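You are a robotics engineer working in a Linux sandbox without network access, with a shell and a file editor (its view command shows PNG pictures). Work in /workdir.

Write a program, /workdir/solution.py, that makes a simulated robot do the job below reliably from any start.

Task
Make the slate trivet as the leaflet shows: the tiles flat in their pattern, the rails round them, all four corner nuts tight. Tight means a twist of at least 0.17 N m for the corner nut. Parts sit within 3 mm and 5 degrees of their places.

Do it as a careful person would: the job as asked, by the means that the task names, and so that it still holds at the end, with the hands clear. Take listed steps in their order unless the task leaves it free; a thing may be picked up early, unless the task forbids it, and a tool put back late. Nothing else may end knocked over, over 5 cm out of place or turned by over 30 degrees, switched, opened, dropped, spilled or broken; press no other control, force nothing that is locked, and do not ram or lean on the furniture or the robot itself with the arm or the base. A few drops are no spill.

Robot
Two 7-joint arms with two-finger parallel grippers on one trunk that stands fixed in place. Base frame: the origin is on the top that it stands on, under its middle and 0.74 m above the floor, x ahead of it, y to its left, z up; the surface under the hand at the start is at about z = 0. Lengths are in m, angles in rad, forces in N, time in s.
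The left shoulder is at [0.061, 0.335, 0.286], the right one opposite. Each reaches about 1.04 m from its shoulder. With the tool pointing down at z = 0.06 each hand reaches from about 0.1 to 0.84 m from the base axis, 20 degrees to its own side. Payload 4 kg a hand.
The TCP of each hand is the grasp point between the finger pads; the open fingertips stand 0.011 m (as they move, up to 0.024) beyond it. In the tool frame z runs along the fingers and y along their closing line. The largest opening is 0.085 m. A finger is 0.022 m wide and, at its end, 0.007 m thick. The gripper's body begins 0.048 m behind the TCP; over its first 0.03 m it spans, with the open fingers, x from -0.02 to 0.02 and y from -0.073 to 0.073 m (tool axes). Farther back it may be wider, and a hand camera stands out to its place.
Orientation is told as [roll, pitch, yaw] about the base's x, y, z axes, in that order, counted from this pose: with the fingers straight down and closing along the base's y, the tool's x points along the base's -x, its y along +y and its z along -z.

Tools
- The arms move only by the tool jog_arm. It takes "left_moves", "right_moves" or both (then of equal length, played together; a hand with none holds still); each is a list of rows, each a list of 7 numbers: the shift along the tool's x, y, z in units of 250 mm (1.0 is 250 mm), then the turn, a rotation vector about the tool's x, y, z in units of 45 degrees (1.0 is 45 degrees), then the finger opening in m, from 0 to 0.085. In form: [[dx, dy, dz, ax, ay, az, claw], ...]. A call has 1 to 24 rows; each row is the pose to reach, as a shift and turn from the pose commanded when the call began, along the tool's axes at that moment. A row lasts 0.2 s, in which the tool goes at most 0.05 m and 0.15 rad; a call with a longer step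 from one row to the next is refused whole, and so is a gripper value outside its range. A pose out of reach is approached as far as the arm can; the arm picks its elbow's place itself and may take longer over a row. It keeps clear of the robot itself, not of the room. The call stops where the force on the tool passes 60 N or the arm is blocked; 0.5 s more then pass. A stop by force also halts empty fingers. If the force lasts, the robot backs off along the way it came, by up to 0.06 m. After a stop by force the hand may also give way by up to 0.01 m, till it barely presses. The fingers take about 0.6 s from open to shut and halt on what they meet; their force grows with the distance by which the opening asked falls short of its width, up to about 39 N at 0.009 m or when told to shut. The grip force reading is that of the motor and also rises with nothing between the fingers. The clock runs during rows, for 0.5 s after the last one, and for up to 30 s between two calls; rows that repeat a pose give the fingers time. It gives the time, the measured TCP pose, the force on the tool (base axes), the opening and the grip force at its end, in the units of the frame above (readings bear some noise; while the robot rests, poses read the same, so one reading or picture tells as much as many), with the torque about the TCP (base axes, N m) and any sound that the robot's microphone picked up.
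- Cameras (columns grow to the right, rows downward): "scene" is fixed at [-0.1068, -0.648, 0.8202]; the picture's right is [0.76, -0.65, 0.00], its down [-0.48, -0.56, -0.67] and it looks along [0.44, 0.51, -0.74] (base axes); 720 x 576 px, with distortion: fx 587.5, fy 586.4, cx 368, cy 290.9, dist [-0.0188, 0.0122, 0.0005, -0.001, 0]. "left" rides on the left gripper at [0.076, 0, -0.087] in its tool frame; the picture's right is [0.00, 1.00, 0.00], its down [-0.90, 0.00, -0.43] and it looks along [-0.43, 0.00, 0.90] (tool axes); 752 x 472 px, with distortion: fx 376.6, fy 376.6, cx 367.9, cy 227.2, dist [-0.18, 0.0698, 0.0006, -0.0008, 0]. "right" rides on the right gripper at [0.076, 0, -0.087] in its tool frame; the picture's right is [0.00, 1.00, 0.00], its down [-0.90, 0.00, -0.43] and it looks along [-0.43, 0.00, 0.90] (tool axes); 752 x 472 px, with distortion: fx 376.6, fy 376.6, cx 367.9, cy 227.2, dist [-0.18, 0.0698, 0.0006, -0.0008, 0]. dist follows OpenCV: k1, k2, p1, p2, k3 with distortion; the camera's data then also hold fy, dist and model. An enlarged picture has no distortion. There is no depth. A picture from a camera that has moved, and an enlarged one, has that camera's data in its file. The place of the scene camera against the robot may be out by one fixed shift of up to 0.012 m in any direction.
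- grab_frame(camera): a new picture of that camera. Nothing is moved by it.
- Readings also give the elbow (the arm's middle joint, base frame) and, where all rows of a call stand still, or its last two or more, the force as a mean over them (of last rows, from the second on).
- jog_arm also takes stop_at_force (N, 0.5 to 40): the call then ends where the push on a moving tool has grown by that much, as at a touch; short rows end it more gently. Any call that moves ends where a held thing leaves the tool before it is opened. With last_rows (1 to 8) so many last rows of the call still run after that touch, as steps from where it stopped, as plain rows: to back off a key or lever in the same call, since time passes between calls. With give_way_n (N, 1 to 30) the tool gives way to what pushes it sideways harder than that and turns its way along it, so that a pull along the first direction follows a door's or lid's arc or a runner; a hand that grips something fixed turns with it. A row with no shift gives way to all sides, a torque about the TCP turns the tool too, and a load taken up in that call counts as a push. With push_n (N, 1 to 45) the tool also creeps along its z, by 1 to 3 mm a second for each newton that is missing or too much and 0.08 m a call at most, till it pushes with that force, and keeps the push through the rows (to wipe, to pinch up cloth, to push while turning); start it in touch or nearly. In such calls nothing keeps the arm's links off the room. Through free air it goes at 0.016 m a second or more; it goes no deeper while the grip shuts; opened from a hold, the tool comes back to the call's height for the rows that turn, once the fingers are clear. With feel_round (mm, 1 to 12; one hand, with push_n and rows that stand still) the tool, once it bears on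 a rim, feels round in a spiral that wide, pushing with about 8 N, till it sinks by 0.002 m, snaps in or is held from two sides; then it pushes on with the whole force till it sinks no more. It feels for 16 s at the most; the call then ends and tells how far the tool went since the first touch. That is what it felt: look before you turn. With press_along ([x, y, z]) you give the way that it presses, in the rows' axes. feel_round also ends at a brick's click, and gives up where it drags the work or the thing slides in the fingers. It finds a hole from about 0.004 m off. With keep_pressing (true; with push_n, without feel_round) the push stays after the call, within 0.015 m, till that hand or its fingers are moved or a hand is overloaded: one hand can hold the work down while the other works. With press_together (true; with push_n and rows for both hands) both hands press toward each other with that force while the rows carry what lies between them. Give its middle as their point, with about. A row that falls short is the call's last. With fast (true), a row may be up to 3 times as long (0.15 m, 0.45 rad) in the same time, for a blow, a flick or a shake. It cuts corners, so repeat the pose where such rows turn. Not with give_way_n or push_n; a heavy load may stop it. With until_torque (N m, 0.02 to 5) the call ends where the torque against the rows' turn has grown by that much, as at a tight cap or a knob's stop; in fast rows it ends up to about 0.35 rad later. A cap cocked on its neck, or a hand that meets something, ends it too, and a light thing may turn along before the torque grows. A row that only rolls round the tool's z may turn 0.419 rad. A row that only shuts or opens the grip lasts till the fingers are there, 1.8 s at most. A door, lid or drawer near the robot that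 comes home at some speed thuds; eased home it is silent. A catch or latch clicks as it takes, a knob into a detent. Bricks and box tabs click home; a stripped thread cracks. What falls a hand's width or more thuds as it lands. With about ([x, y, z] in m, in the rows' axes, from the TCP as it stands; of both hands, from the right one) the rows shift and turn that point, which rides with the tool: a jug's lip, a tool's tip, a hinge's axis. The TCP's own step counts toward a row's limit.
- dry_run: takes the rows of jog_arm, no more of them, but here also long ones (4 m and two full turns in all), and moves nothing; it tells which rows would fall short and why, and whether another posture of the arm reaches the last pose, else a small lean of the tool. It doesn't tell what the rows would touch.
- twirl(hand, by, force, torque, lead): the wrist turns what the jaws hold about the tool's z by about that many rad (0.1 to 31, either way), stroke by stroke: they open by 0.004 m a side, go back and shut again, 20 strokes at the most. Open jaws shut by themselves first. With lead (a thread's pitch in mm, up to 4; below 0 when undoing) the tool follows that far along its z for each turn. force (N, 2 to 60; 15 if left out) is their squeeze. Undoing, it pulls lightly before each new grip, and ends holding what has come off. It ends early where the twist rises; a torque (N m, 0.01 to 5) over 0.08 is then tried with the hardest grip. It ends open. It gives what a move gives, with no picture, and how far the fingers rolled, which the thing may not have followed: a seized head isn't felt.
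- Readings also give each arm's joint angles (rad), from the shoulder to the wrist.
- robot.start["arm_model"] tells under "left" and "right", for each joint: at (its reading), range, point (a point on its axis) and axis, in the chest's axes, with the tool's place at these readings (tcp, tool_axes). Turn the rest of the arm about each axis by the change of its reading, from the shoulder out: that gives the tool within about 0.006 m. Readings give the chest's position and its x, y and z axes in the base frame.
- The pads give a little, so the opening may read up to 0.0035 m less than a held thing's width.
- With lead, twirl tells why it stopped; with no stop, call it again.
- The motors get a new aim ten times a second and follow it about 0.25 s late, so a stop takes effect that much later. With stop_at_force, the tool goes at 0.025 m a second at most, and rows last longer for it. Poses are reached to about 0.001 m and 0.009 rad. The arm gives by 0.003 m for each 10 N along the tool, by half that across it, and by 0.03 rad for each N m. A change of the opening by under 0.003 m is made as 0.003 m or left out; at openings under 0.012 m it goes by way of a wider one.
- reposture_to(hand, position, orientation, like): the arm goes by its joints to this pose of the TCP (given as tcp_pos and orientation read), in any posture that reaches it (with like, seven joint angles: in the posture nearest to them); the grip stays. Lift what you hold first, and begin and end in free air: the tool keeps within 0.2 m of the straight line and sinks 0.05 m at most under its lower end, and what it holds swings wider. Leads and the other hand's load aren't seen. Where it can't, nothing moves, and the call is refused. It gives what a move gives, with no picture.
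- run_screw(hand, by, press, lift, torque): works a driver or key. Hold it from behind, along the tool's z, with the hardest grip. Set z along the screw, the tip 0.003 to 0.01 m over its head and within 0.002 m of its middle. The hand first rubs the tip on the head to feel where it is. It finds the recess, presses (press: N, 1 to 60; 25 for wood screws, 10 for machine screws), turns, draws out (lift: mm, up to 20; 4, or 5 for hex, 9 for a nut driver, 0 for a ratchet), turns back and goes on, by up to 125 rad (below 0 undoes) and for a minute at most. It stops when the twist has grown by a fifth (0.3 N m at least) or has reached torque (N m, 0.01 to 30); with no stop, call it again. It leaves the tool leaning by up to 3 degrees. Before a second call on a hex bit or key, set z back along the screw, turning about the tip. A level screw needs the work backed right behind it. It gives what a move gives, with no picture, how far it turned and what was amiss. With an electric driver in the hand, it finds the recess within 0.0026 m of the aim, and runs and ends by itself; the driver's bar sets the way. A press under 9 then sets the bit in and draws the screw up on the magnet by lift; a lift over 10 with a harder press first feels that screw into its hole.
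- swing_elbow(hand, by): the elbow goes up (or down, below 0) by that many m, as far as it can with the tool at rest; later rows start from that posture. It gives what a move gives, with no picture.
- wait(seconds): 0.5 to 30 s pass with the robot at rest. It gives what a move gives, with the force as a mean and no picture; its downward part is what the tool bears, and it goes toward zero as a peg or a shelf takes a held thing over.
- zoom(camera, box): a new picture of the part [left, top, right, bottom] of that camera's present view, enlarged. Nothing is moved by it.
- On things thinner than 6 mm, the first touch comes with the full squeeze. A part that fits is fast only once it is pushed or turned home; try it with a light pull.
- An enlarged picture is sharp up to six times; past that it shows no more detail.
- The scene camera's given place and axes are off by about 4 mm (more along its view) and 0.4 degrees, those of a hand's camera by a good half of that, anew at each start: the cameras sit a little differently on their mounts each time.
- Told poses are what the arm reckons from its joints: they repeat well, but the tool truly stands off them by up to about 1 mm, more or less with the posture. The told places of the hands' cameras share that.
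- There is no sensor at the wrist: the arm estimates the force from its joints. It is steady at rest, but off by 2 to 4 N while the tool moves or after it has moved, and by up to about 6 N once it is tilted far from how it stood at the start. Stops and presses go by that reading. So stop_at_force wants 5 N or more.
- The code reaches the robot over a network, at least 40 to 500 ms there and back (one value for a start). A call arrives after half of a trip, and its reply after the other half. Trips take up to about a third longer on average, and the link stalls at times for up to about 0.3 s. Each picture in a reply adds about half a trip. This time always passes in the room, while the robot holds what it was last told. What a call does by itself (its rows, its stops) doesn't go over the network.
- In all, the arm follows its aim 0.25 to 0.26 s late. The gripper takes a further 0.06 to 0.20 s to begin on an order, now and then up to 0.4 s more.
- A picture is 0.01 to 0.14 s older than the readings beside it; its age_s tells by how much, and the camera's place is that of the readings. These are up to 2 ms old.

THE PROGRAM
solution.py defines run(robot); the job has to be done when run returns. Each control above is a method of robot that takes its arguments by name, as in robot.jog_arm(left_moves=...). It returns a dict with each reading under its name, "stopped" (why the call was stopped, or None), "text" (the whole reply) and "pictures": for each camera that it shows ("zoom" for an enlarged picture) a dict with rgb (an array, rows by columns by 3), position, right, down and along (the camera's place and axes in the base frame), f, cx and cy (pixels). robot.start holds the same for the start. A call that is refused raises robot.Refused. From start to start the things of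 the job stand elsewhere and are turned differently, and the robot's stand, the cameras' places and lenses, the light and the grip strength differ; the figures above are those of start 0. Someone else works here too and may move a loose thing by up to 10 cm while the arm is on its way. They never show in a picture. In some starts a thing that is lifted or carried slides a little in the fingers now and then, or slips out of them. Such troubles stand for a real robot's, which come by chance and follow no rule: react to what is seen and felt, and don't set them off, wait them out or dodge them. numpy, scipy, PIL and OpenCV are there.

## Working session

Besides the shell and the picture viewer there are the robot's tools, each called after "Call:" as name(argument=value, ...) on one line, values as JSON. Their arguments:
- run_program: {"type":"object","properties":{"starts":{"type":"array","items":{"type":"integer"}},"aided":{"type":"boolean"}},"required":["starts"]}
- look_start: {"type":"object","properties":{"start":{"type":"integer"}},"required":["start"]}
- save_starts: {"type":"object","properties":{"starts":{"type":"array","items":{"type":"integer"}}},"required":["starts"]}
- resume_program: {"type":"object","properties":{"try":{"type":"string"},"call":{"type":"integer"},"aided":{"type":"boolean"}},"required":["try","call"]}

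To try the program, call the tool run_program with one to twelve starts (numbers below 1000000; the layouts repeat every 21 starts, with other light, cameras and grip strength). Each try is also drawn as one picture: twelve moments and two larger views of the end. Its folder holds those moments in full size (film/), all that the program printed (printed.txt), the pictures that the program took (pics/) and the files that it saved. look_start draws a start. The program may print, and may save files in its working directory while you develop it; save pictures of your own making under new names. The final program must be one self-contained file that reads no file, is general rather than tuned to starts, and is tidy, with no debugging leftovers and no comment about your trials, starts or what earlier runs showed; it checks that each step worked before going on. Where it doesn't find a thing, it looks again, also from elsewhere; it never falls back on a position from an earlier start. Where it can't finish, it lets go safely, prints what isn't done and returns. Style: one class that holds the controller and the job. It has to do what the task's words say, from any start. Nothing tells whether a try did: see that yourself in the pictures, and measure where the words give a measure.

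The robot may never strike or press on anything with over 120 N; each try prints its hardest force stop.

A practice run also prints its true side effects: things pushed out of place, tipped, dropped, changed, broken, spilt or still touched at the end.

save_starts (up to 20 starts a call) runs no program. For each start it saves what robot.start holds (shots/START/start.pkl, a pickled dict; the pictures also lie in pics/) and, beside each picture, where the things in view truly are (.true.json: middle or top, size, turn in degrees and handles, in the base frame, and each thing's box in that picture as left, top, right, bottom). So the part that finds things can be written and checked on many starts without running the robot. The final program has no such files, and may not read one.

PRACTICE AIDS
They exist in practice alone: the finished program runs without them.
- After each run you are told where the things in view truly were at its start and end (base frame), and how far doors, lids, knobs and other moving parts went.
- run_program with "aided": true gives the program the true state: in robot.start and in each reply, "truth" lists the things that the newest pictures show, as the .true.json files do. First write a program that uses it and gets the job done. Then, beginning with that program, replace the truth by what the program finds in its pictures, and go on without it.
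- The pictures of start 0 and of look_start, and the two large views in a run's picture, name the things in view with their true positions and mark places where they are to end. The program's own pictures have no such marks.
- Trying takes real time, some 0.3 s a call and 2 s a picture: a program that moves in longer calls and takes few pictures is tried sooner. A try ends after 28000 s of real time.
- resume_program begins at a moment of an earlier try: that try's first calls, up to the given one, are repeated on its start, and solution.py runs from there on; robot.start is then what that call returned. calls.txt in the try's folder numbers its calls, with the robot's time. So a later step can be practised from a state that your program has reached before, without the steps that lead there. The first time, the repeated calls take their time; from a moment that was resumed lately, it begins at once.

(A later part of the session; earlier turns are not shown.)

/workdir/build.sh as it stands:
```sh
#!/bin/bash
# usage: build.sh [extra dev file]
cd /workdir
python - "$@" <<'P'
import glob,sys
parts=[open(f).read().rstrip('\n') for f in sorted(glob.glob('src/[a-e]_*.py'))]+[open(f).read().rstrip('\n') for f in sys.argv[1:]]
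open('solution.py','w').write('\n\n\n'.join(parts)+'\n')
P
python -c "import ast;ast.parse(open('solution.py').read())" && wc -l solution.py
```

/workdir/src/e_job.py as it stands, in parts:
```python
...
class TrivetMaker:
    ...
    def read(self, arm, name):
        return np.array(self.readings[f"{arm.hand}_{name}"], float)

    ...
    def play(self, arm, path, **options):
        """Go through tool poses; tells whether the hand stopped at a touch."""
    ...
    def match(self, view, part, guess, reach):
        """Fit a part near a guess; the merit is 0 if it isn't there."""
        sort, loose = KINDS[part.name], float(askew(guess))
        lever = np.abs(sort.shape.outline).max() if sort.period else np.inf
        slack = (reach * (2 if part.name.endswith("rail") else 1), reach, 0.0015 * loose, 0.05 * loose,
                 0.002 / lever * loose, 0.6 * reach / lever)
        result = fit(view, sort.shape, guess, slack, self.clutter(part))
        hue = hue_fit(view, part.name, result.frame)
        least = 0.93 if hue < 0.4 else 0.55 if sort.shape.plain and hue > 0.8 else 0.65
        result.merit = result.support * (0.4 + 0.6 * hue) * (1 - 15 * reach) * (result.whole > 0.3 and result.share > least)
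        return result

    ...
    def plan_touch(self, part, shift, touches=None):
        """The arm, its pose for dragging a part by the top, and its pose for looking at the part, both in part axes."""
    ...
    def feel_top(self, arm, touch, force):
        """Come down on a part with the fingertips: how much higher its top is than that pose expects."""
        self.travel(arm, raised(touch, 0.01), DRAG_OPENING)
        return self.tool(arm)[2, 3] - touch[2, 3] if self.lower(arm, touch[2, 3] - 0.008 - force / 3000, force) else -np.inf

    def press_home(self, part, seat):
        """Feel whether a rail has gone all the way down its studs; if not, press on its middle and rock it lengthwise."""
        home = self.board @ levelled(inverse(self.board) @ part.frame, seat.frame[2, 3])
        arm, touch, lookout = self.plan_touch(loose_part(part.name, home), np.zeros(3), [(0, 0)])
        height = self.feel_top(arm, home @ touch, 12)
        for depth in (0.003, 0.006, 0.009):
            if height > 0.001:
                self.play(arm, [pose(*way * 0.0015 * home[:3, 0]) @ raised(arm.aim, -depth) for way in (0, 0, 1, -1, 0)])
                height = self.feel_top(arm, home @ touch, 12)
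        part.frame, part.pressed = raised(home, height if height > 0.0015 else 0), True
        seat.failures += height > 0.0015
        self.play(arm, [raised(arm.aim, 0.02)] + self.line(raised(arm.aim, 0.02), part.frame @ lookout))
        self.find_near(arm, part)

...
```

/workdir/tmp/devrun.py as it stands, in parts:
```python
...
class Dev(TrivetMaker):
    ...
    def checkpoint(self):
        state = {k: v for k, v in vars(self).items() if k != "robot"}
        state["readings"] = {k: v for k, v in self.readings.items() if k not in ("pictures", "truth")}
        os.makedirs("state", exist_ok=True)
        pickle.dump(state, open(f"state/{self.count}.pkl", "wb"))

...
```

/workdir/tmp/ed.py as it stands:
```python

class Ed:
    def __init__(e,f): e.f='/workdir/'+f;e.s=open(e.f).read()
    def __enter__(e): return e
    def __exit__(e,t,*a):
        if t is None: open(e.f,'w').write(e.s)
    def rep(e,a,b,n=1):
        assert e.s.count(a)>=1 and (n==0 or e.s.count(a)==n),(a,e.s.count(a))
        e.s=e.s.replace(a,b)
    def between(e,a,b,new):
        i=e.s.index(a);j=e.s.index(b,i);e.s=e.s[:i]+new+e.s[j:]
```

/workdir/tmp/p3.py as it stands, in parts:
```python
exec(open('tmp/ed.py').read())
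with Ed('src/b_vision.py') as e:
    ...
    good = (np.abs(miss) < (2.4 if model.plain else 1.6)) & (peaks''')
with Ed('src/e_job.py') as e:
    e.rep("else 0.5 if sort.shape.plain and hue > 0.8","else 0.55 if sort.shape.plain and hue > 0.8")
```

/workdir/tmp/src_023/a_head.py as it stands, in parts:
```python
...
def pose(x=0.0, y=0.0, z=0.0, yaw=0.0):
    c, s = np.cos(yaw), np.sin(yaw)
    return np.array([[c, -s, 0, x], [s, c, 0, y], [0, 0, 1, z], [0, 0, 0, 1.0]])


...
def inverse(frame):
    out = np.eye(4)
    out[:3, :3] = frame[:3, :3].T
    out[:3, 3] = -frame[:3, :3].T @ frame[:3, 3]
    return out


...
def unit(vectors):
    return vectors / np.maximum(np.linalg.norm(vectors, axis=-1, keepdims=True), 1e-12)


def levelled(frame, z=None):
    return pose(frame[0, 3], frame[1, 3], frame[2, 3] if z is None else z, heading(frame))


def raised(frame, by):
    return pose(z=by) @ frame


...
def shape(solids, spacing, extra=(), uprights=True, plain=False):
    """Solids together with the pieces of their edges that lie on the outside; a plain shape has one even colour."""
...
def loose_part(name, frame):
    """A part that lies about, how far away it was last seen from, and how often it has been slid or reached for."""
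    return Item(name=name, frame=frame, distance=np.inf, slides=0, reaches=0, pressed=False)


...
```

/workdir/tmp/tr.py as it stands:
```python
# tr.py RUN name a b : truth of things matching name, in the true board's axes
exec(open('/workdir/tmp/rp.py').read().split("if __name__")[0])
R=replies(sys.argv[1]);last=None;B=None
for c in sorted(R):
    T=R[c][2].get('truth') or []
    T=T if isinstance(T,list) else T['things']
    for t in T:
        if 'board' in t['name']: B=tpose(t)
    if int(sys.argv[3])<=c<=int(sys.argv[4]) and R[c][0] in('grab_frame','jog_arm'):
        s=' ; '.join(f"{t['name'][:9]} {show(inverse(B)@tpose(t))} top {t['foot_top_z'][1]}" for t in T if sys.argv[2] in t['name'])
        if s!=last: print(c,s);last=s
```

View /workdir/tmp/a.png

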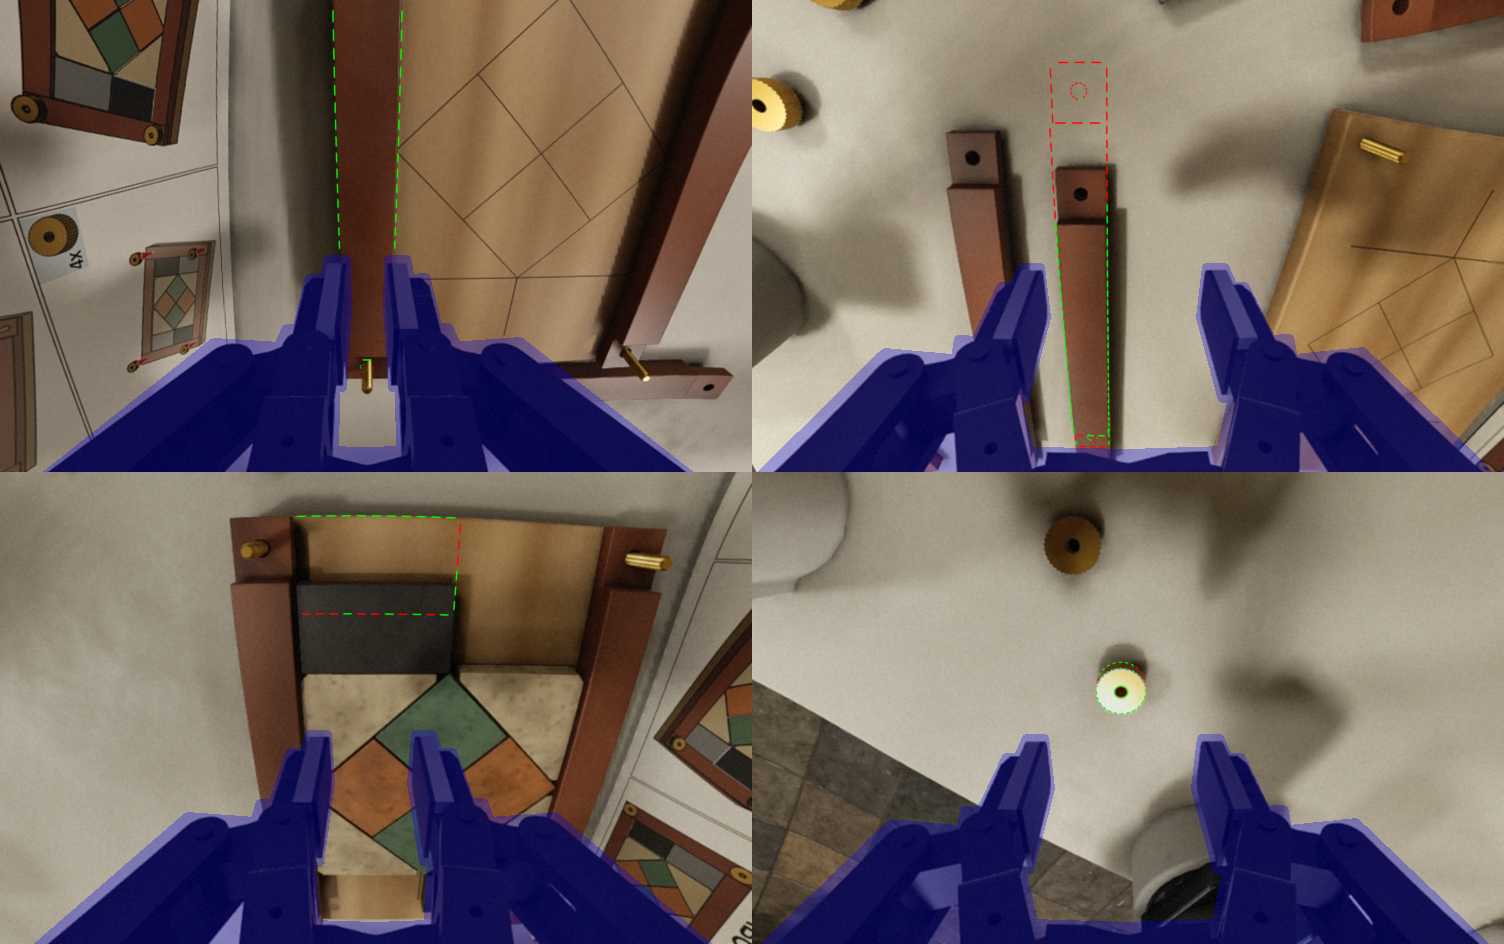

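```bash
cd /workdir && cat > tmp/p4.py <<'E'
exec(open('tmp/ed.py').read())
with Ed('src/e_job.py') as e:
    e.rep("least = 0.93 if hue < 0.4 else 0.55 if sort.shape.plain and hue > 0.8 else 0.65",
          "least = np.interp(hue, (0.4, 0.8), (0.93, 0.55) if sort.shape.plain else (0.8, 0.62))")
    e.rep("(result.whole > 0.3 and result.share > least)","(result.whole > 0.2 and result.share > least)")
E
python tmp/p4.py; python tmp/rp.py 23_23 303 322 | cut -c1-170; python tmp/tr.py 23_23 black 290 330
```

```text
303 515.6 jog_ r 15  [432.2 -625.7 188.9 | -0.00 0.17 -160.60] op 0.0140 gf 0 F [ 1.   0.1 -0.4] Tz 0.19  
304 521.4 jog_ l 24  [224.6 -87.6 137.2 | -0.17 -0.11 154.01] op 0.0707 gf 0 F [ 0.5  0.5 -0.4] Tz 0.11  
305 523.5 jog_ l 6  [30.1 -132.1 94.3 | -0.23 0.17 110.29] op 0.0707 gf 0 F [ 1.3 -0.6 -2.7] Tz -0.02  
306 523.5 grab l 0  [30.1 -132.1 94.3 | -0.23 0.17 110.29] op 0.0707 gf 0 F [ 1.3 -0.6 -2.7] Tz -0.02  ['347_left.png']
307 525.5 jog_ l 2  [29.1 -131.5 45.6 | -0.11 -0.29 110.24] op 0.0567 gf 0 F [ 1.4  0.5 -1.3] Tz 0.10  
308 527.3 jog_ l 5 {'stop_at_force': 8} [29.7 -131.6 24.1 | -0.11 -0.23 110.24] op 0.0567 gf 0 F [ 0.5 -0.3 -1.1] Tz 0.16  
309 529.1 jog_ l 1  [29.8 -131.7 24.4 | -0.11 -0.23 110.24] op 0.0000 gf 31 F [ 0.5 -0.3 -1.2] Tz 0.16  
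310 530.5 jog_ l 1  [29.8 -131.6 24.4 | -0.11 -0.23 110.24] op 0.0570 gf 0 F [ 0.6 -0.3 -1.1] Tz 0.16  
311 531.9 wait r 0 {'seconds': 0.5} [432.2 -625.7 188.7 | -0.00 0.17 -160.60] op 0.0140 gf 0 F [ 1.   0.1 -0.5] Tz 0.17  
312 533.2 jog_ l 2  [29.2 -131.1 82.7 | 0.00 0.11 110.07] op 0.0570 gf 0 F [ 0.7 -0.5 -1.2] Tz -0.08  
313 534.5 jog_ l 2  [29.6 -130.7 140.1 | 0.00 0.23 110.07] op 0.0570 gf 0 F [ 0.2 -1.3 -2.7] Tz 0.17  
314 537.6 repo l 0  [177.1 -38.3 160.1 | 0.34 0.00 116.71] op 0.0570 gf 0 F [ 1.8 -0.5 -2.4] Tz 0.12  
315 539.1 jog_ l 2  [183.0 -82.6 200.5 | -0.23 -0.23 106.68] op 0.0851 gf 0 F [ 0.2  0.7 -1.6] Tz 0.15  
316 539.1 grab l 0  [183.0 -82.6 200.5 | -0.23 -0.23 106.68] op 0.0851 gf 0 F [ 0.2  0.7 -1.6] Tz 0.15  ['358_left.png']
317 546.0 jog_ l 24  [11.2 -192.3 93.7 | -0.00 -0.11 -70.30] op 0.0711 gf 0 F [ 1.1 -1.7 -1.2] Tz -0.07  
318 546.0 grab l 0  [11.2 -192.3 93.7 | -0.00 -0.11 -70.30] op 0.0711 gf 0 F [ 1.1 -1.7 -1.2] Tz -0.07  ['360_left.png']
319 547.9 jog_ l 2  [9.9 -190.3 46.4 | 0.00 -0.11 -70.13] op 0.0570 gf 0 F [ 1.6 -0.1 -2.4] Tz -0.06  
320 549.8 jog_ l 5 {'stop_at_force': 8} [10.2 -190.3 24.4 | 0.00 -0.11 -70.13] op 0.0570 gf 0 F [ 0.5 -0.4 -1.3] Tz 0.03  
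321 551.7 jog_ l 1  [10.2 -190.3 24.6 | 0.00 -0.11 -70.13] op 0.0409 gf 43 F [ 0.8 -0.7 -0.6] Tz 0.04  
322 556.0 jog_ l 17  [374.9 121.0 88.3 | 0.17 -0.06 -2.58] op 0.0409 gf 42 F [ 0.7 -1.1 -2.7] Tz 0.09  
290 black end [160.4 -366.1 -20.0 | 0.00 0.00 113.00] top 0.012
307 black end [217.2 -380.2 -20.0 | 0.00 0.00 113.00] top 0.012
308 black end [221.2 -380.9 -20.0 | 0.00 0.00 113.00] top 0.012
322 black end [-109.4 -32.8 44.0 | 0.00 0.00 180.00] top 0.076
324 black end [-109.3 -34.8 21.0 | 0.00 0.00 180.00] top 0.053
325 black end [-108.3 -34.7 22.0 | 0.00 0.00 180.00] top 0.054
327 black end [-109.3 -34.8 22.0 | 0.00 0.00 180.00] top 0.054
329 black end [-109.3 -34.8 21.0 | 0.00 0.00 180.00] top 0.053
330 black end [-109.3 -34.8 21.0 | 0.00 0.00 180.00] top 0.054
```

```bash
cd /workdir && cat tmp/mm.sh; time bash tmp/mm.sh 2>&1 | tail -45
```

```text
cd /workdir
python tmp/mock.py 0 1 2 3 4 5 6 7 8 9 > tmp/m0.txt 2>&1 &
python tmp/mock.py 10 11 12 13 14 15 16 17 18 19 > tmp/m1.txt 2>&1; wait; cat tmp/m0.txt tmp/m1.txt | cut -c1-170 | grep -v "is finished"
  142.8 s  the left hand has no clear way
  143.3 s  the left hand has no clear way
  158.6 s  pre-drag orange tile [-0.023 -0.105] by [ 0.024 -0.056  0.   ]
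  219.5 s  the right hand has no clear way
  302.5 s  the right hand has no clear way
  450.6 s  pre-drag grey tile [0.099 0.03 ] by [0.08 0.   0.  ]
  520.3 s  pre-drag short rail [ 0.56 -0.24] by [-0.008 -0.016  0.   ]
  568.9 s  the right hand has no clear way
  570.7 s  the right hand has no clear way
  571.2 s  the right hand has no clear way
 1037.4 s  relay nut
 1283.2 s  relay nut
== start 7: clock 1510 cpu 50 calls 465 pics 104 repost 7 drags 17 minroom (-0.009, 570, 0.06)
== start 8: clock 1352 cpu 11 calls 409 pics 92 repost 4 drags 12 minroom (0.018, 84, 0.018)
== start 9: clock 1381 cpu 12 calls 412 pics 94 repost 4 drags 12 minroom (0.02, 143, 0.02)
== start 10: clock 1365 cpu 12 calls 411 pics 93 repost 3 drags 12 minroom (0.007, 295, 0.007)
  182.2 s  the right hand has no clear way
  195.3 s  the right hand has no clear way
  292.6 s  the right hand has no clear way
  357.8 s  pre-drag black tile [ 0.929 -0.26 ] by [-0.12  -0.016  0.   ]
  408.1 s  the right hand has no clear way
  409.9 s  the right hand has no clear way
  761.8 s  the right hand has no clear way
  997.6 s  the right hand has no clear way
  998.1 s  the right hand has no clear way
 1232.2 s  relay nut
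== start 11: clock 1458 cpu 25 calls 443 pics 97 repost 3 drags 14 minroom (-0.013, 193, 0.014)
 1182.3 s  relay nut
== start 12: clock 1423 cpu 17 calls 430 pics 94 repost 9 drags 13 minroom (0.013, 95, 0.013)
  437.3 s  pre-drag grey tile [0.065 0.228] by [ 0.024 -0.08   0.   ]
 1182.9 s  the right hand has no clear way
== start 13: clock 1431 cpu 25 calls 430 pics 94 repost 8 drags 13 minroom (0.0, 317, 0.014)
== start 14: clock 1341 cpu 12 calls 406 pics 91 repost 2 drags 12 minroom (0.002, 80, 0.002)
  205.4 s  pre-drag green tile [ 0.147 -0.324] by [0.008 0.112 0.   ]
  313.7 s  relay beige tile
  352.8 s  pre-drag beige tile [0.0918 0.0152] by [0.088 0.016 0.   ]
  476.4 s  pre-drag grey tile [ 0.85  -0.106] by [-0.12  -0.016  0.   ]
 1229.5 s  relay nut
== start 15: clock 1474 cpu 25 calls 457 pics 104 repost 5 drags 17 minroom (0.001, 354, 0.001)
== start 16: clock 1386 cpu 12 calls 413 pics 94 repost 5 drags 12 minroom (0.013, 0, 0.013)
== start 17: clock 1423 cpu 15 calls 430 pics 105 repost 9 drags 12 minroom (0.005, 152, 0.005)
  389.6 s  relay grey tile
  483.0 s  relay short rail
== start 18: clock 1397 cpu 13 calls 427 pics 97 repost 3 drags 14 minroom (-0.012, 0, -0.012)
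== start 19: clock 1357 cpu 11 calls 410 pics 93 repost 5 drags 12 minroom (-0.0, 406, -0.0)
real	3m15.239s
user	5m52.707s
sys	0m10.063s
```

```bash
cd /workdir && python tmp/rp.py 23_23 405 426 | cut -c1-150; ls runs/023_start23/state | sort -n | tail -22 | tr '\n' ' '; ./build.sh tmp/devrun.py; grep -n "" runs/023_start23/calls.txt | sed -n 412,420p | cut -c1-150
```

```text
405 674.9 jog_ l 1  [407.2 -115.8 86.2 | 0.11 -0.29 177.22] op 0.0259 gf 43 F [ 1.4  0.4 -2.4] Tz 0.24  
406 674.9 grab l 0  [407.2 -115.8 86.2 | 0.11 -0.29 177.22] op 0.0259 gf 43 F [ 1.4  0.4 -2.4] Tz 0.24  ['452_left.png']
407 676.6 jog_ l 2  [407.0 -115.9 85.8 | 0.11 -0.17 177.10] op 0.0259 gf 43 F [ 0.3  0.6 -1.1] Tz 0.20  
408 676.6 grab l 0  [407.0 -115.9 85.8 | 0.11 -0.17 177.10] op 0.0259 gf 43 F [ 0.3  0.6 -1.1] Tz 0.20  ['454_left.png']
409 678.3 jog_ l 2  [406.8 -115.4 85.5 | 0.11 -0.17 177.10] op 0.0259 gf 42 F [ 0.6 -0.2 -1. ] Tz 0.02  
410 678.3 grab l 0  [406.8 -115.4 85.5 | 0.11 -0.17 177.10] op 0.0259 gf 42 F [ 0.6 -0.2 -1. ] Tz 0.02  ['456_left.png']
411 680.1 jog_ l 2  [406.5 -115.9 85.7 | 0.52 -0.52 177.50] op 0.0259 gf 43 F [ 1.2 -2.  -2.7] Tz 0.00  
412 681.4 jog_ l 2  [407.3 -116.0 85.9 | 0.23 -0.29 177.10] op 0.0259 gf 43 F [ 0.6  0.2 -1.6] Tz -0.10  
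413 681.4 grab l 0  [407.3 -116.0 85.9 | 0.23 -0.29 177.10] op 0.0259 gf 43 F [ 0.6  0.2 -1.6] Tz -0.10  ['459_left.png']
414 683.9 jog_ l 6 {'stop_at_force': 8} [408.1 -115.8 59.2 | 0.29 -0.57 177.22] op 0.0259 gf 42 F [ 2.1 -1.8  1.5] Tz 0.24  
415 685.1 jog_ l 1  [407.7 -115.3 57.7 | 0.29 -0.40 177.27] op 0.0329 gf 0 F [ 0.6 -0.9 -0.2] Tz 0.05  
416 687.0 jog_ l 2  [407.7 -115.9 126.2 | 0.29 -0.40 177.27] op 0.0329 gf 0 F [ 0.1 -2.1 -1.4] Tz 0.09  
417 687.0 grab l 0  [407.7 -115.9 126.2 | 0.29 -0.40 177.27] op 0.0329 gf 0 F [ 0.1 -2.1 -1.4] Tz 0.09  ['463_left.png']
418 690.1 jog_ l 3  [397.8 -115.7 71.4 | 0.00 0.11 177.33] op 0.0136 gf 0 F [-0.3 -0.2 -1. ] Tz -0.04  
419 691.9 jog_ l 5 {'stop_at_force': 12} [398.0 -115.8 65.3 | -0.11 0.00 177.33] op 0.0140 gf 1 F [-0.2  0.8  0.5] Tz -0.05 stopped in row 5 (left han
420 693.3 jog_ l 3  [397.8 -116.4 70.3 | 0.00 0.11 177.33] op 0.0136 gf 0 F [ 0.9  0.6 -3. ] Tz 0.08  
421 695.3 jog_ l 6 {'stop_at_force': 28} [397.6 -116.7 64.6 | 0.11 -0.23 177.33] op 0.0136 gf 0 F [ 0.9  0.3 -1.9] Tz 0.07 stopped in row 6 (left hand
422 696.9 jog_ l 3  [363.2 -114.2 104.8 | 0.11 -0.11 177.33] op 0.0136 gf 0 F [-0.4 -1.9 -2.1] Tz 0.02  
423 696.9 grab l 0  [363.2 -114.2 104.8 | 0.11 -0.11 177.33] op 0.0136 gf 0 F [-0.4 -1.9 -2.1] Tz 0.02  ['470_left.png']
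424 699.6 jog_ l 2  [306.6 -111.6 103.7 | -0.17 0.23 177.39] op 0.0136 gf 0 F [ 1.1 -0.1 -1.4] Tz -0.02  
425 699.6 grab l 0  [306.6 -111.6 103.7 | -0.17 0.23 177.39] op 0.0136 gf 0 F [ 1.1 -0.1 -1.4] Tz -0.02  ['472_left.png']
426 701.5 wait r 0 {'seconds': 0.5} [432.3 -625.4 188.7 | -0.00 0.17 -160.60] op 0.0140 gf 0 F [0.7 0.4 0.5] Tz 0.23  
356.pkl 372.pkl 377.pkl 382.pkl 390.pkl 395.pkl 397.pkl 402.pkl 417.pkl 423.pkl 426.pkl 429.pkl 432.pkl 435.pkl 438.pkl 441.pkl 444.pkl 447.pkl 450.pkl 453.pkl 456.pkl 459.pkl 2169 solution.py
412:412 681.4 s jog_arm
413:413 681.7 s grab_frame
414:414 683.9 s jog_arm
415:415 685.1 s jog_arm
416:416 687.0 s jog_arm
417:417 687.4 s grab_frame
418:418 690.1 s jog_arm
419:419 691.9 s jog_arm
420:420 693.3 s jog_arm
```

```bash
cd /workdir && echo /workdir/runs/023_start23/state/417.pkl > tmp/resume.txt; rm -rf tmp/src_024; cp -r src tmp/src_024
```

```text
(no output)
```

Call:
resume_program(try="runs/023_start23", call=417, aided=true)

```text
start 23: the program crashed; ended at 688 s after 0 calls; force stops 0; side effects: none; picture: runs/024_start23/film.png
truly, at the start (base frame, m): trivet board middle [0.403, 0.01, 0.025], turned -93.0 degrees; long rail middle [0.094, 0.025, 0.008], turned 90.0 degrees; short rail middle [0.384, 0.183, 0.008], turned -1.0 degrees; long rail middle [0.258, -0.018, 0.008], turned -89.0 degrees; short rail middle [0.39, -0.189, 0.008], turned -5.0 degrees; orange square tile middle [0.463, 0.288, 0.006], turned 147.0 degrees; orange square tile middle [0.309, -0.426, 0.006], turned 29.0 degrees; green square tile middle [0.423, -0.367, 0.006], turned 71.0 degrees; green square tile middle [0.166, 0.035, 0.006], turned -100.0 degrees; beige corner tile middle [0.302, 0.264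, 0.006], turned -152.0 degrees; beige corner tile middle [0.603, -0.388, 0.006], turned 117.0 degrees; beige corner tile middle [0.369, -0.269, 0.006], turned 80.0 degrees; beige corner tile middle [0.332, 0.37, 0.006], turned -103.0 degrees; black end tile middle [0.029, -0.131, 0.006], turned 20.0 degrees; grey end tile middle [0.201, 0.183, 0.006], turned -88.0 degrees; grey end tile middle [0.225, 0.419, 0.006], turned 90.0 degrees
truly, at the end (base frame, m): trivet board middle [0.403, 0.01, 0.025], turned -93.0 degrees; long rail middle [0.486, 0.007, 0.028], turned 87.0 degrees; short rail middle [0.384, 0.183, 0.008], turned -1.0 degrees; long rail middle [0.32, 0.013, 0.028], turned -93.0 degrees; short rail middle [0.398, -0.115, 0.032], turned -3.0 degrees; orange square tile middle [0.368, 0.012, 0.026], turned 132.0 degrees; orange square tile middle [0.438, 0.008, 0.026], turned 132.0 degrees; green square tile middle [0.405, 0.045, 0.026], turned 42.0 degrees; green square tile middle [0.402, -0.026, 0.026], turned -48.0 degrees; beige corner tile middle [0.442, 0.045, 0.026], turned 177.0 degrees; beige corner tile middle [0.365, -0.026, 0.026], turned -2.0 degrees; beige corner tile middle [0.44, -0.029, 0.026], turned 87.0 degrees; beige corner tile middle [0.367, 0.049, 0.026], turned -92.0 degrees; black end tile middle [0.373, 0.101, 0.026], turned 88.0 degrees; grey end tile middle [0.442, 0.097, 0.026], turned -93.0 degrees; grey end tile middle [0.364, -0.079, 0.026], turned 88.0 degrees
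Traceback (most recent call last):
  File "solution.py", line 2169, in run
    job.work()
    ~~~~~~~~^^
  File "solution.py", line 2116, in work
    self.persist(self.advance, lambda: self.progress() > reached)
    ~~~~~~~~~~~~^^^^^^^^^^^^^^^^^^^^^^^^^^^^^^^^^^^^^^^^^^^^^^^^^
  File "solution.py", line 2074, in persist
    action()
    ~~~~~~^^
  File "solution.py", line 2157, in advance
    self.checkpoint()
    ~~~~~~~~~~~~~~~^^
  File "solution.py", line 2154, in checkpoint
    pickle.dump(state, open(f"state/{self.count}.pkl", "wb"))
    ~~~~~~~~~~~^^^^^^^^^^^^^^^^^^^^^^^^^^^^^^^^^^^^^^^^^^^^^^
AttributeError: Can't get local object 'run.<locals>.<lambda>'
```

```bash
cd /workdir && sed -i 's/if k != "robot"}/if k not in ("robot", "find_room", "prepare")}/' tmp/devrun.py && grep -n "find_room" tmp/devrun.py && ./build.sh tmp/devrun.py && cat tmp/resume.txt
```

```text
21:        state = {k: v for k, v in vars(self).items() if k not in ("robot", "find_room", "prepare")}
38:    job.find_room = job.prepare = lambda: None
2169 solution.py
/workdir/runs/023_start23/state/417.pkl
```

Call:
resume_program(try="runs/023_start23", call=417, aided=true)

```text
start 23: the program ran to its end; ended at 1723 s after 268 calls; force stops 0; side effects: none; picture: runs/025_start23/film.png
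truly, at the start (base frame, m): trivet board middle [0.403, 0.01, 0.025], turned -93.0 degrees; long rail middle [0.094, 0.025, 0.008], turned 90.0 degrees; short rail middle [0.384, 0.183, 0.008], turned -1.0 degrees; long rail middle [0.258, -0.018, 0.008], turned -89.0 degrees; short rail middle [0.39, -0.189, 0.008], turned -5.0 degrees; orange square tile middle [0.463, 0.288, 0.006], turned 147.0 degrees; orange square tile middle [0.309, -0.426, 0.006], turned 29.0 degrees; green square tile middle [0.423, -0.367, 0.006], turned 71.0 degrees; green square tile middle [0.166, 0.035, 0.006], turned -100.0 degrees; beige corner tile middle [0.302, 0.264, 0.006], turned -152.0 degrees; beige corner tile middle [0.603, -0.388, 0.006], turned 117.0 degrees; beige corner tile middle [0.369, -0.269, 0.006], turned 80.0 degrees; beige corner tile middle [0.332, 0.37, 0.006], turned -103.0 degrees; black end tile middle [0.029, -0.131, 0.006], turned 20.0 degrees; grey end tile middle [0.201, 0.183, 0.006], turned -88.0 degrees; grey end tile middle [0.225, 0.419, 0.006], turned 90.0 degrees
truly, at the end (base frame, m): trivet board middle [0.403, 0.01, 0.025], turned -93.0 degrees; long rail middle [0.486, 0.006, 0.028], turned 87.0 degrees; short rail middle [0.41, 0.135, 0.028], turned -3.0 degrees; long rail middle [0.32, 0.014, 0.028], turned -93.0 degrees; short rail middle [0.397, -0.115, 0.028], turned -3.0 degrees; orange square tile middle [0.368, 0.012, 0.026], turned 132.0 degrees; orange square tile middle [0.438, 0.008, 0.026], turned 132.0 degrees; green square tile middle [0.405, 0.045, 0.026], turned 42.0 degrees; green square tile middle [0.402, -0.025, 0.026], turned -48.0 degrees; beige corner tile middle [0.442, 0.045, 0.026], turned 177.0 degrees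; beige corner tile middle [0.364, -0.026, 0.026], turned -2.0 degrees; beige corner tile middle [0.439, -0.029, 0.026], turned 87.0 degrees; beige corner tile middle [0.367, 0.049, 0.026], turned -93.0 degrees; black end tile middle [0.373, 0.101, 0.026], turned 87.0 degrees; grey end tile middle [0.442, 0.097, 0.026], turned -93.0 degrees; grey end tile middle [0.364, -0.078, 0.026], turned 88.0 degrees
  692.8 s  [421] short rail laid, 1.1 mm and 0.4 degrees off
  762.5 s  [460] short rail laid, 1.6 mm and 0.0 degrees off
  791.3 s  [475] nut laid, 0.4 mm and 0.0 degrees off
 1003.7 s  [515] nut tight
 1031.0 s  [535] nut laid, 0.9 mm and 0.0 degrees off
 1246.1 s  [575] nut tight
 1273.9 s  [590] nut laid, 0.8 mm and 0.0 degrees off
 1481.9 s  [628] nut tight
 1499.5 s  [641] nut laid, 0.4 mm and 0.0 degrees off
 1713.3 s  [681] nut tight
 1722.7 s  [685] the trivet is finished
```

```bash
cd /workdir; python tmp/rp.py 25_23 418 462 | cut -c1-150; python tmp/tr.py 25_23 short 418 462
```

```text
418 689.2 jog_ l 3  [397.9 -116.0 70.1 | -0.23 -0.11 177.33] op 0.0136 gf 0 F [-0.8  0.1 -0.3] Tz 0.00  
419 691.2 jog_ l 5 {'stop_at_force': 12} [397.4 -115.6 60.0 | -0.11 -0.11 177.33] op 0.0136 gf 0 F [-0.7 -0.9 -0.3] Tz 0.12 stopped in row 5 (left han
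420 692.8 jog_ l 3  [362.8 -114.8 100.7 | -0.11 0.00 177.33] op 0.0136 gf 0 F [-0.3 -0.3 -0.6] Tz -0.20  
421 692.8 grab l 0  [362.8 -114.8 100.7 | -0.11 0.00 177.33] op 0.0136 gf 0 F [-0.3 -0.3 -0.6] Tz -0.20  ['469_left.png']
422 695.3 jog_ l 4  [384.0 3.3 139.8 | 0.17 -0.23 -158.59] op 0.0847 gf 0 F [ 1.3 -0.5 -1.7] Tz 0.09  
423 695.3 grab l 0  [384.0 3.3 139.8 | 0.17 -0.23 -158.59] op 0.0847 gf 0 F [ 1.3 -0.5 -1.7] Tz 0.09  ['471_left.png']
424 700.5 jog_ l 14  [344.6 424.2 279.6 | 0.00 0.11 129.89] op 0.0847 gf 0 F [ 1.   0.  -2.3] Tz 0.02  
425 700.5 grab l 0  [344.6 424.2 279.6 | 0.00 0.11 129.89] op 0.0847 gf 0 F [ 1.   0.  -2.3] Tz 0.02  ['473_left.png']
426 707.3 jog_ r 10  [359.7 -330.7 279.6 | 0.11 0.00 -111.21] op 0.0851 gf 0 F [ 0.3 -0.3  0.7] Tz -0.26  
427 707.3 grab r 0  [359.7 -330.7 279.6 | 0.11 0.00 -111.21] op 0.0851 gf 0 F [ 0.3 -0.3  0.7] Tz -0.26  ['475_right.png']
428 713.0 jog_ r 6  [343.9 -424.6 280.1 | -0.00 0.17 -66.41] op 0.0851 gf 0 F [ 0.3  1.6 -1.2] Tz 0.03  
429 713.0 grab r 0  [343.9 -424.6 280.1 | -0.00 0.17 -66.41] op 0.0851 gf 0 F [ 0.3  1.6 -1.2] Tz 0.03  ['477_right.png']
430 722.1 jog_ r 19  [380.5 127.8 280.9 | 0.17 -0.11 -56.26] op 0.0851 gf 0 F [-1.2  0.5 -0.3] Tz 0.05  
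431 722.1 grab r 0  [380.5 127.8 280.9 | 0.17 -0.11 -56.26] op 0.0851 gf 0 F [-1.2  0.5 -0.3] Tz 0.05  ['479_right.png']
432 725.8 jog_ r 8  [373.4 183.1 102.0 | 0.00 -0.11 -0.52] op 0.0560 gf 0 F [ 0.2 -0.4 -0.1] Tz -0.11  
433 725.8 grab r 0  [373.4 183.1 102.0 | 0.00 -0.11 -0.52] op 0.0560 gf 0 F [ 0.2 -0.4 -0.1] Tz -0.11  ['482_right.png']
434 728.5 jog_ r 2  [374.1 183.1 54.3 | 0.11 -0.11 -0.69] op 0.0360 gf 0 F [-2.3  1.7  0.8] Tz 0.07  
435 728.5 grab r 0  [374.1 183.1 54.3 | 0.11 -0.11 -0.69] op 0.0360 gf 0 F [-2.3  1.7  0.8] Tz 0.07  ['484_right.png']
436 730.8 jog_ r 5 {'stop_at_force': 8} [373.9 183.3 31.6 | 0.11 -0.11 -0.69] op 0.0360 gf 0 F [-0.3  0.3  1.1] Tz 0.09  
437 732.2 jog_ r 1  [373.9 183.2 31.5 | 0.11 -0.11 -0.69] op 0.0259 gf 43 F [-0.4  0.4  1. ] Tz 0.09  
438 733.9 jog_ r 4  [399.4 134.7 94.9 | 0.17 -0.11 -2.69] op 0.0259 gf 43 F [ 0.2  2.4 -1.3] Tz -0.14  
439 733.9 grab r 0  [399.4 134.7 94.9 | 0.17 -0.11 -2.69] op 0.0259 gf 43 F [ 0.2  2.4 -1.3] Tz -0.14  ['488_right.png']
440 735.9 jog_ r 1  [399.2 134.0 84.8 | 0.06 -0.11 -2.81] op 0.0259 gf 43 F [-0.4 -0.3  0.2] Tz 0.07  
441 735.9 grab r 0  [399.2 134.0 84.8 | 0.06 -0.11 -2.81] op 0.0259 gf 43 F [-0.4 -0.3  0.2] Tz 0.07  ['490_right.png']
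442 737.6 jog_ r 2  [398.7 133.7 84.4 | 0.06 -0.17 -2.69] op 0.0259 gf 43 F [-1.8  0.5 -0.7] Tz 0.04  
443 737.6 grab r 0  [398.7 133.7 84.4 | 0.06 -0.17 -2.69] op 0.0259 gf 43 F [-1.8  0.5 -0.7] Tz 0.04  ['492_right.png']
444 740.1 jog_ r 6 {'stop_at_force': 8} [399.4 134.1 58.2 | -0.00 -0.57 -2.81] op 0.0259 gf 42 F [-2.3 -1.1  3.9] Tz 0.01  
445 741.3 jog_ r 1  [399.5 133.9 57.1 | -0.29 -0.29 -2.81] op 0.0329 gf 0 F [ 0.3  0.  -0.3] Tz 0.03  
446 742.6 jog_ r 2  [399.9 133.1 126.8 | -0.29 -0.23 -2.81] op 0.0329 gf 0 F [-0.7 -0.7 -1.7] Tz 0.20  
447 742.6 grab r 0  [399.9 133.1 126.8 | -0.29 -0.23 -2.81] op 0.0329 gf 0 F [-0.7 -0.7 -1.7] Tz 0.20  ['496_right.png']
448 745.3 jog_ r 4  [409.0 134.7 68.9 | 0.00 0.00 -17.59] op 0.0136 gf 0 F [0.2 0.5 0.5] Tz -0.06  
449 746.9 jog_ r 5 {'stop_at_force': 12} [409.1 134.5 64.9 | -0.11 0.00 -17.59] op 0.0136 gf 0 F [-1.7  1.1  2. ] Tz 0.07 stopped in row 4 (right hand
450 748.8 jog_ r 5  [409.2 134.6 64.9 | 0.00 -0.23 -17.59] op 0.0136 gf 0 F [-2.5  0.   6.1] Tz 0.06  
451 750.2 jog_ r 3  [408.6 134.8 65.6 | 0.00 0.00 -17.59] op 0.0136 gf 0 F [ 0.2  0.5 -0.2] Tz 0.15  
452 751.7 jog_ r 4 {'stop_at_force': 12} [409.0 135.2 64.8 | 0.00 0.00 -17.48] op 0.0136 gf 0 F [0.2 0.7 1.9] Tz -0.08 stopped in row 3 (right hand): 
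453 753.6 jog_ r 5  [409.1 135.4 64.7 | 0.00 -0.29 -17.59] op 0.0140 gf 0 F [-1.8 -2.1 11.5] Tz -0.10  
454 755.0 jog_ r 3  [408.9 135.0 64.8 | 0.11 -0.11 -17.59] op 0.0136 gf 0 F [-0.4  0.1  3.3] Tz 0.22  
455 756.4 jog_ r 4 {'stop_at_force': 12} [408.7 135.2 64.8 | -0.11 0.00 -17.48] op 0.0136 gf 0 F [-1.3  0.4  1.4] Tz 0.20 stopped in row 3 (right hand
456 758.2 jog_ r 5  [409.0 135.6 64.7 | -0.06 0.00 -17.59] op 0.0140 gf 1 F [-4.2 -4.1 14.8] Tz -0.01  
457 759.7 jog_ r 3  [409.0 135.0 60.3 | -0.11 0.29 -17.59] op 0.0136 gf 0 F [ 1.  -0.7 -0.3] Tz -0.01  
458 761.3 jog_ r 3 {'stop_at_force': 12} [409.0 135.6 59.9 | -0.17 0.17 -18.11] op 0.0136 gf 0 F [-1.4  0.1  0.7] Tz -0.02 stopped in row 3 (right han
459 762.5 jog_ r 2  [442.7 123.6 99.2 | 0.11 0.29 -17.88] op 0.0136 gf 0 F [-1.   0.   0.2] Tz -0.08  
460 762.5 grab r 0  [442.7 123.6 99.2 | 0.11 0.29 -17.88] op 0.0136 gf 0 F [-1.   0.   0.2] Tz -0.08  ['509_right.png']
461 767.1 repo l 0  [359.3 339.4 249.9 | -0.23 -0.11 148.68] op 0.0847 gf 0 F [-0.5 -0.2 -2.4] Tz 0.06  
462 770.5 jog_ l 12  [389.9 704.0 184.6 | 0.23 -0.29 -136.31] op 0.0847 gf 0 F [ 0.2  0.3 -1.9] Tz 0.01  
418 short rai [-171.8 -28.0 -20.0 | 0.00 0.00 92.00] top 0.016 ; short rai [125.1 1.5 0.0 | 0.00 0.00 90.00] top 0.045
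419 short rai [-171.8 -28.0 -20.0 | 0.00 0.00 92.00] top 0.016 ; short rai [126.1 1.6 0.0 | 0.00 0.00 90.00] top 0.036
437 short rai [-172.8 -28.1 -20.0 | 0.00 0.00 92.00] top 0.016 ; short rai [126.1 1.6 0.0 | 0.00 0.00 90.00] top 0.036
438 short rai [-124.1 -0.5 43.0 | 0.00 0.00 90.00] top 0.079 ; short rai [126.1 1.6 0.0 | 0.00 0.00 90.00] top 0.036
439 short rai [-124.2 0.5 43.0 | 0.00 0.00 90.00] top 0.079 ; short rai [126.1 1.6 0.0 | 0.00 0.00 90.00] top 0.036
440 short rai [-124.1 -0.5 33.0 | 0.00 0.00 90.00] top 0.069 ; short rai [126.1 1.6 0.0 | 0.00 0.00 90.00] top 0.036
442 short rai [-123.1 -0.4 33.0 | 0.00 0.00 90.00] top 0.069 ; short rai [126.1 1.6 0.0 | 0.00 0.00 90.00] top 0.036
443 short rai [-124.2 0.5 34.0 | 0.00 0.00 90.00] top 0.07 ; short rai [126.1 1.6 0.0 | 0.00 0.00 90.00] top 0.036
444 short rai [-124.1 -0.5 6.0 | 0.00 0.00 90.00] top 0.044 ; short rai [126.1 1.6 0.0 | 0.00 0.00 90.00] top 0.036
445 short rai [-124.1 -0.5 0.0 | 0.00 0.00 90.00] top 0.045 ; short rai [126.1 1.6 0.0 | 0.00 0.00 90.00] top 0.036
450 short rai [-124.2 0.5 0.0 | 0.00 0.00 90.00] top 0.045 ; short rai [126.1 1.6 0.0 | 0.00 0.00 90.00] top 0.036
451 short rai [-124.1 -0.5 0.0 | 0.00 0.00 90.00] top 0.045 ; short rai [126.1 1.6 0.0 | 0.00 0.00 90.00] top 0.036
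452 short rai [-124.2 0.5 0.0 | 0.00 0.00 90.00] top 0.045 ; short rai [126.1 1.6 0.0 | 0.00 0.00 90.00] top 0.036
455 short rai [-125.2 0.4 0.0 | 0.00 0.00 90.00] top 0.045 ; short rai [126.1 1.6 0.0 | 0.00 0.00 90.00] top 0.036
457 short rai [-125.2 0.4 0.0 | 0.00 0.00 90.00] top 0.036 ; short rai [126.1 1.6 0.0 | 0.00 0.00 90.00] top 0.036
```

```bash
cd /workdir && cat > tmp/p1.py <<'E'
exec(open('tmp/ed.py').read())
with Ed('src/e_job.py') as e:
    e.between('    def press_home(self','        part.frame, part.pressed = raised','''    def rub(self, arm, depth, shifts):
        """Press the fingertips on what they touch, move them by each of these shifts in turn, and lift them."""
        path = [pose(*shift) @ raised(arm.aim, -depth) for shift in np.repeat([np.zeros(3), *shifts], 2, 0)]
        self.play(arm, path + [raised(path[-1], depth + 0.01)])

    def press_home(self, part, seat):
        """Feel whether a rail has gone all the way down its studs; if not, press on its middle and rock it."""
        home = self.board @ levelled(inverse(self.board) @ part.frame, seat.frame[2, 3])
        arm, touch, lookout = self.plan_touch(loose_part(part.name, home), np.zeros(3), [(0, 0)])
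        along, outward = 0.002 * home[:3, 0], 0.002 * unit(self.board[:3, :3] @ seat.frame[:3, 3])
        height = self.feel_top(arm, home @ touch, 12)
        for depth in (0.005, 0.008, 0.011):
            if height > 0.001:
                self.rub(arm, depth, [along, -along, outward])
                height = self.feel_top(arm, home @ touch, 12)
        if part.name == "long rail":
            # The short rails need the room that the play on the studs gives.
            self.rub(arm, 0.003, [outward])
''')
E
python tmp/p1.py; ./build.sh tmp/devrun.py; python tmp/mock.py 3 | tail -3; rm -rf tmp/src_026; cp -r src tmp/src_026
```

```text
2178 solution.py
 1405.2 s  the trivet is finished
== start 3: clock 1405 cpu 14 calls 419 pics 95 repost 5 drags 11 minroom (0.005, 161, 0.005)
```

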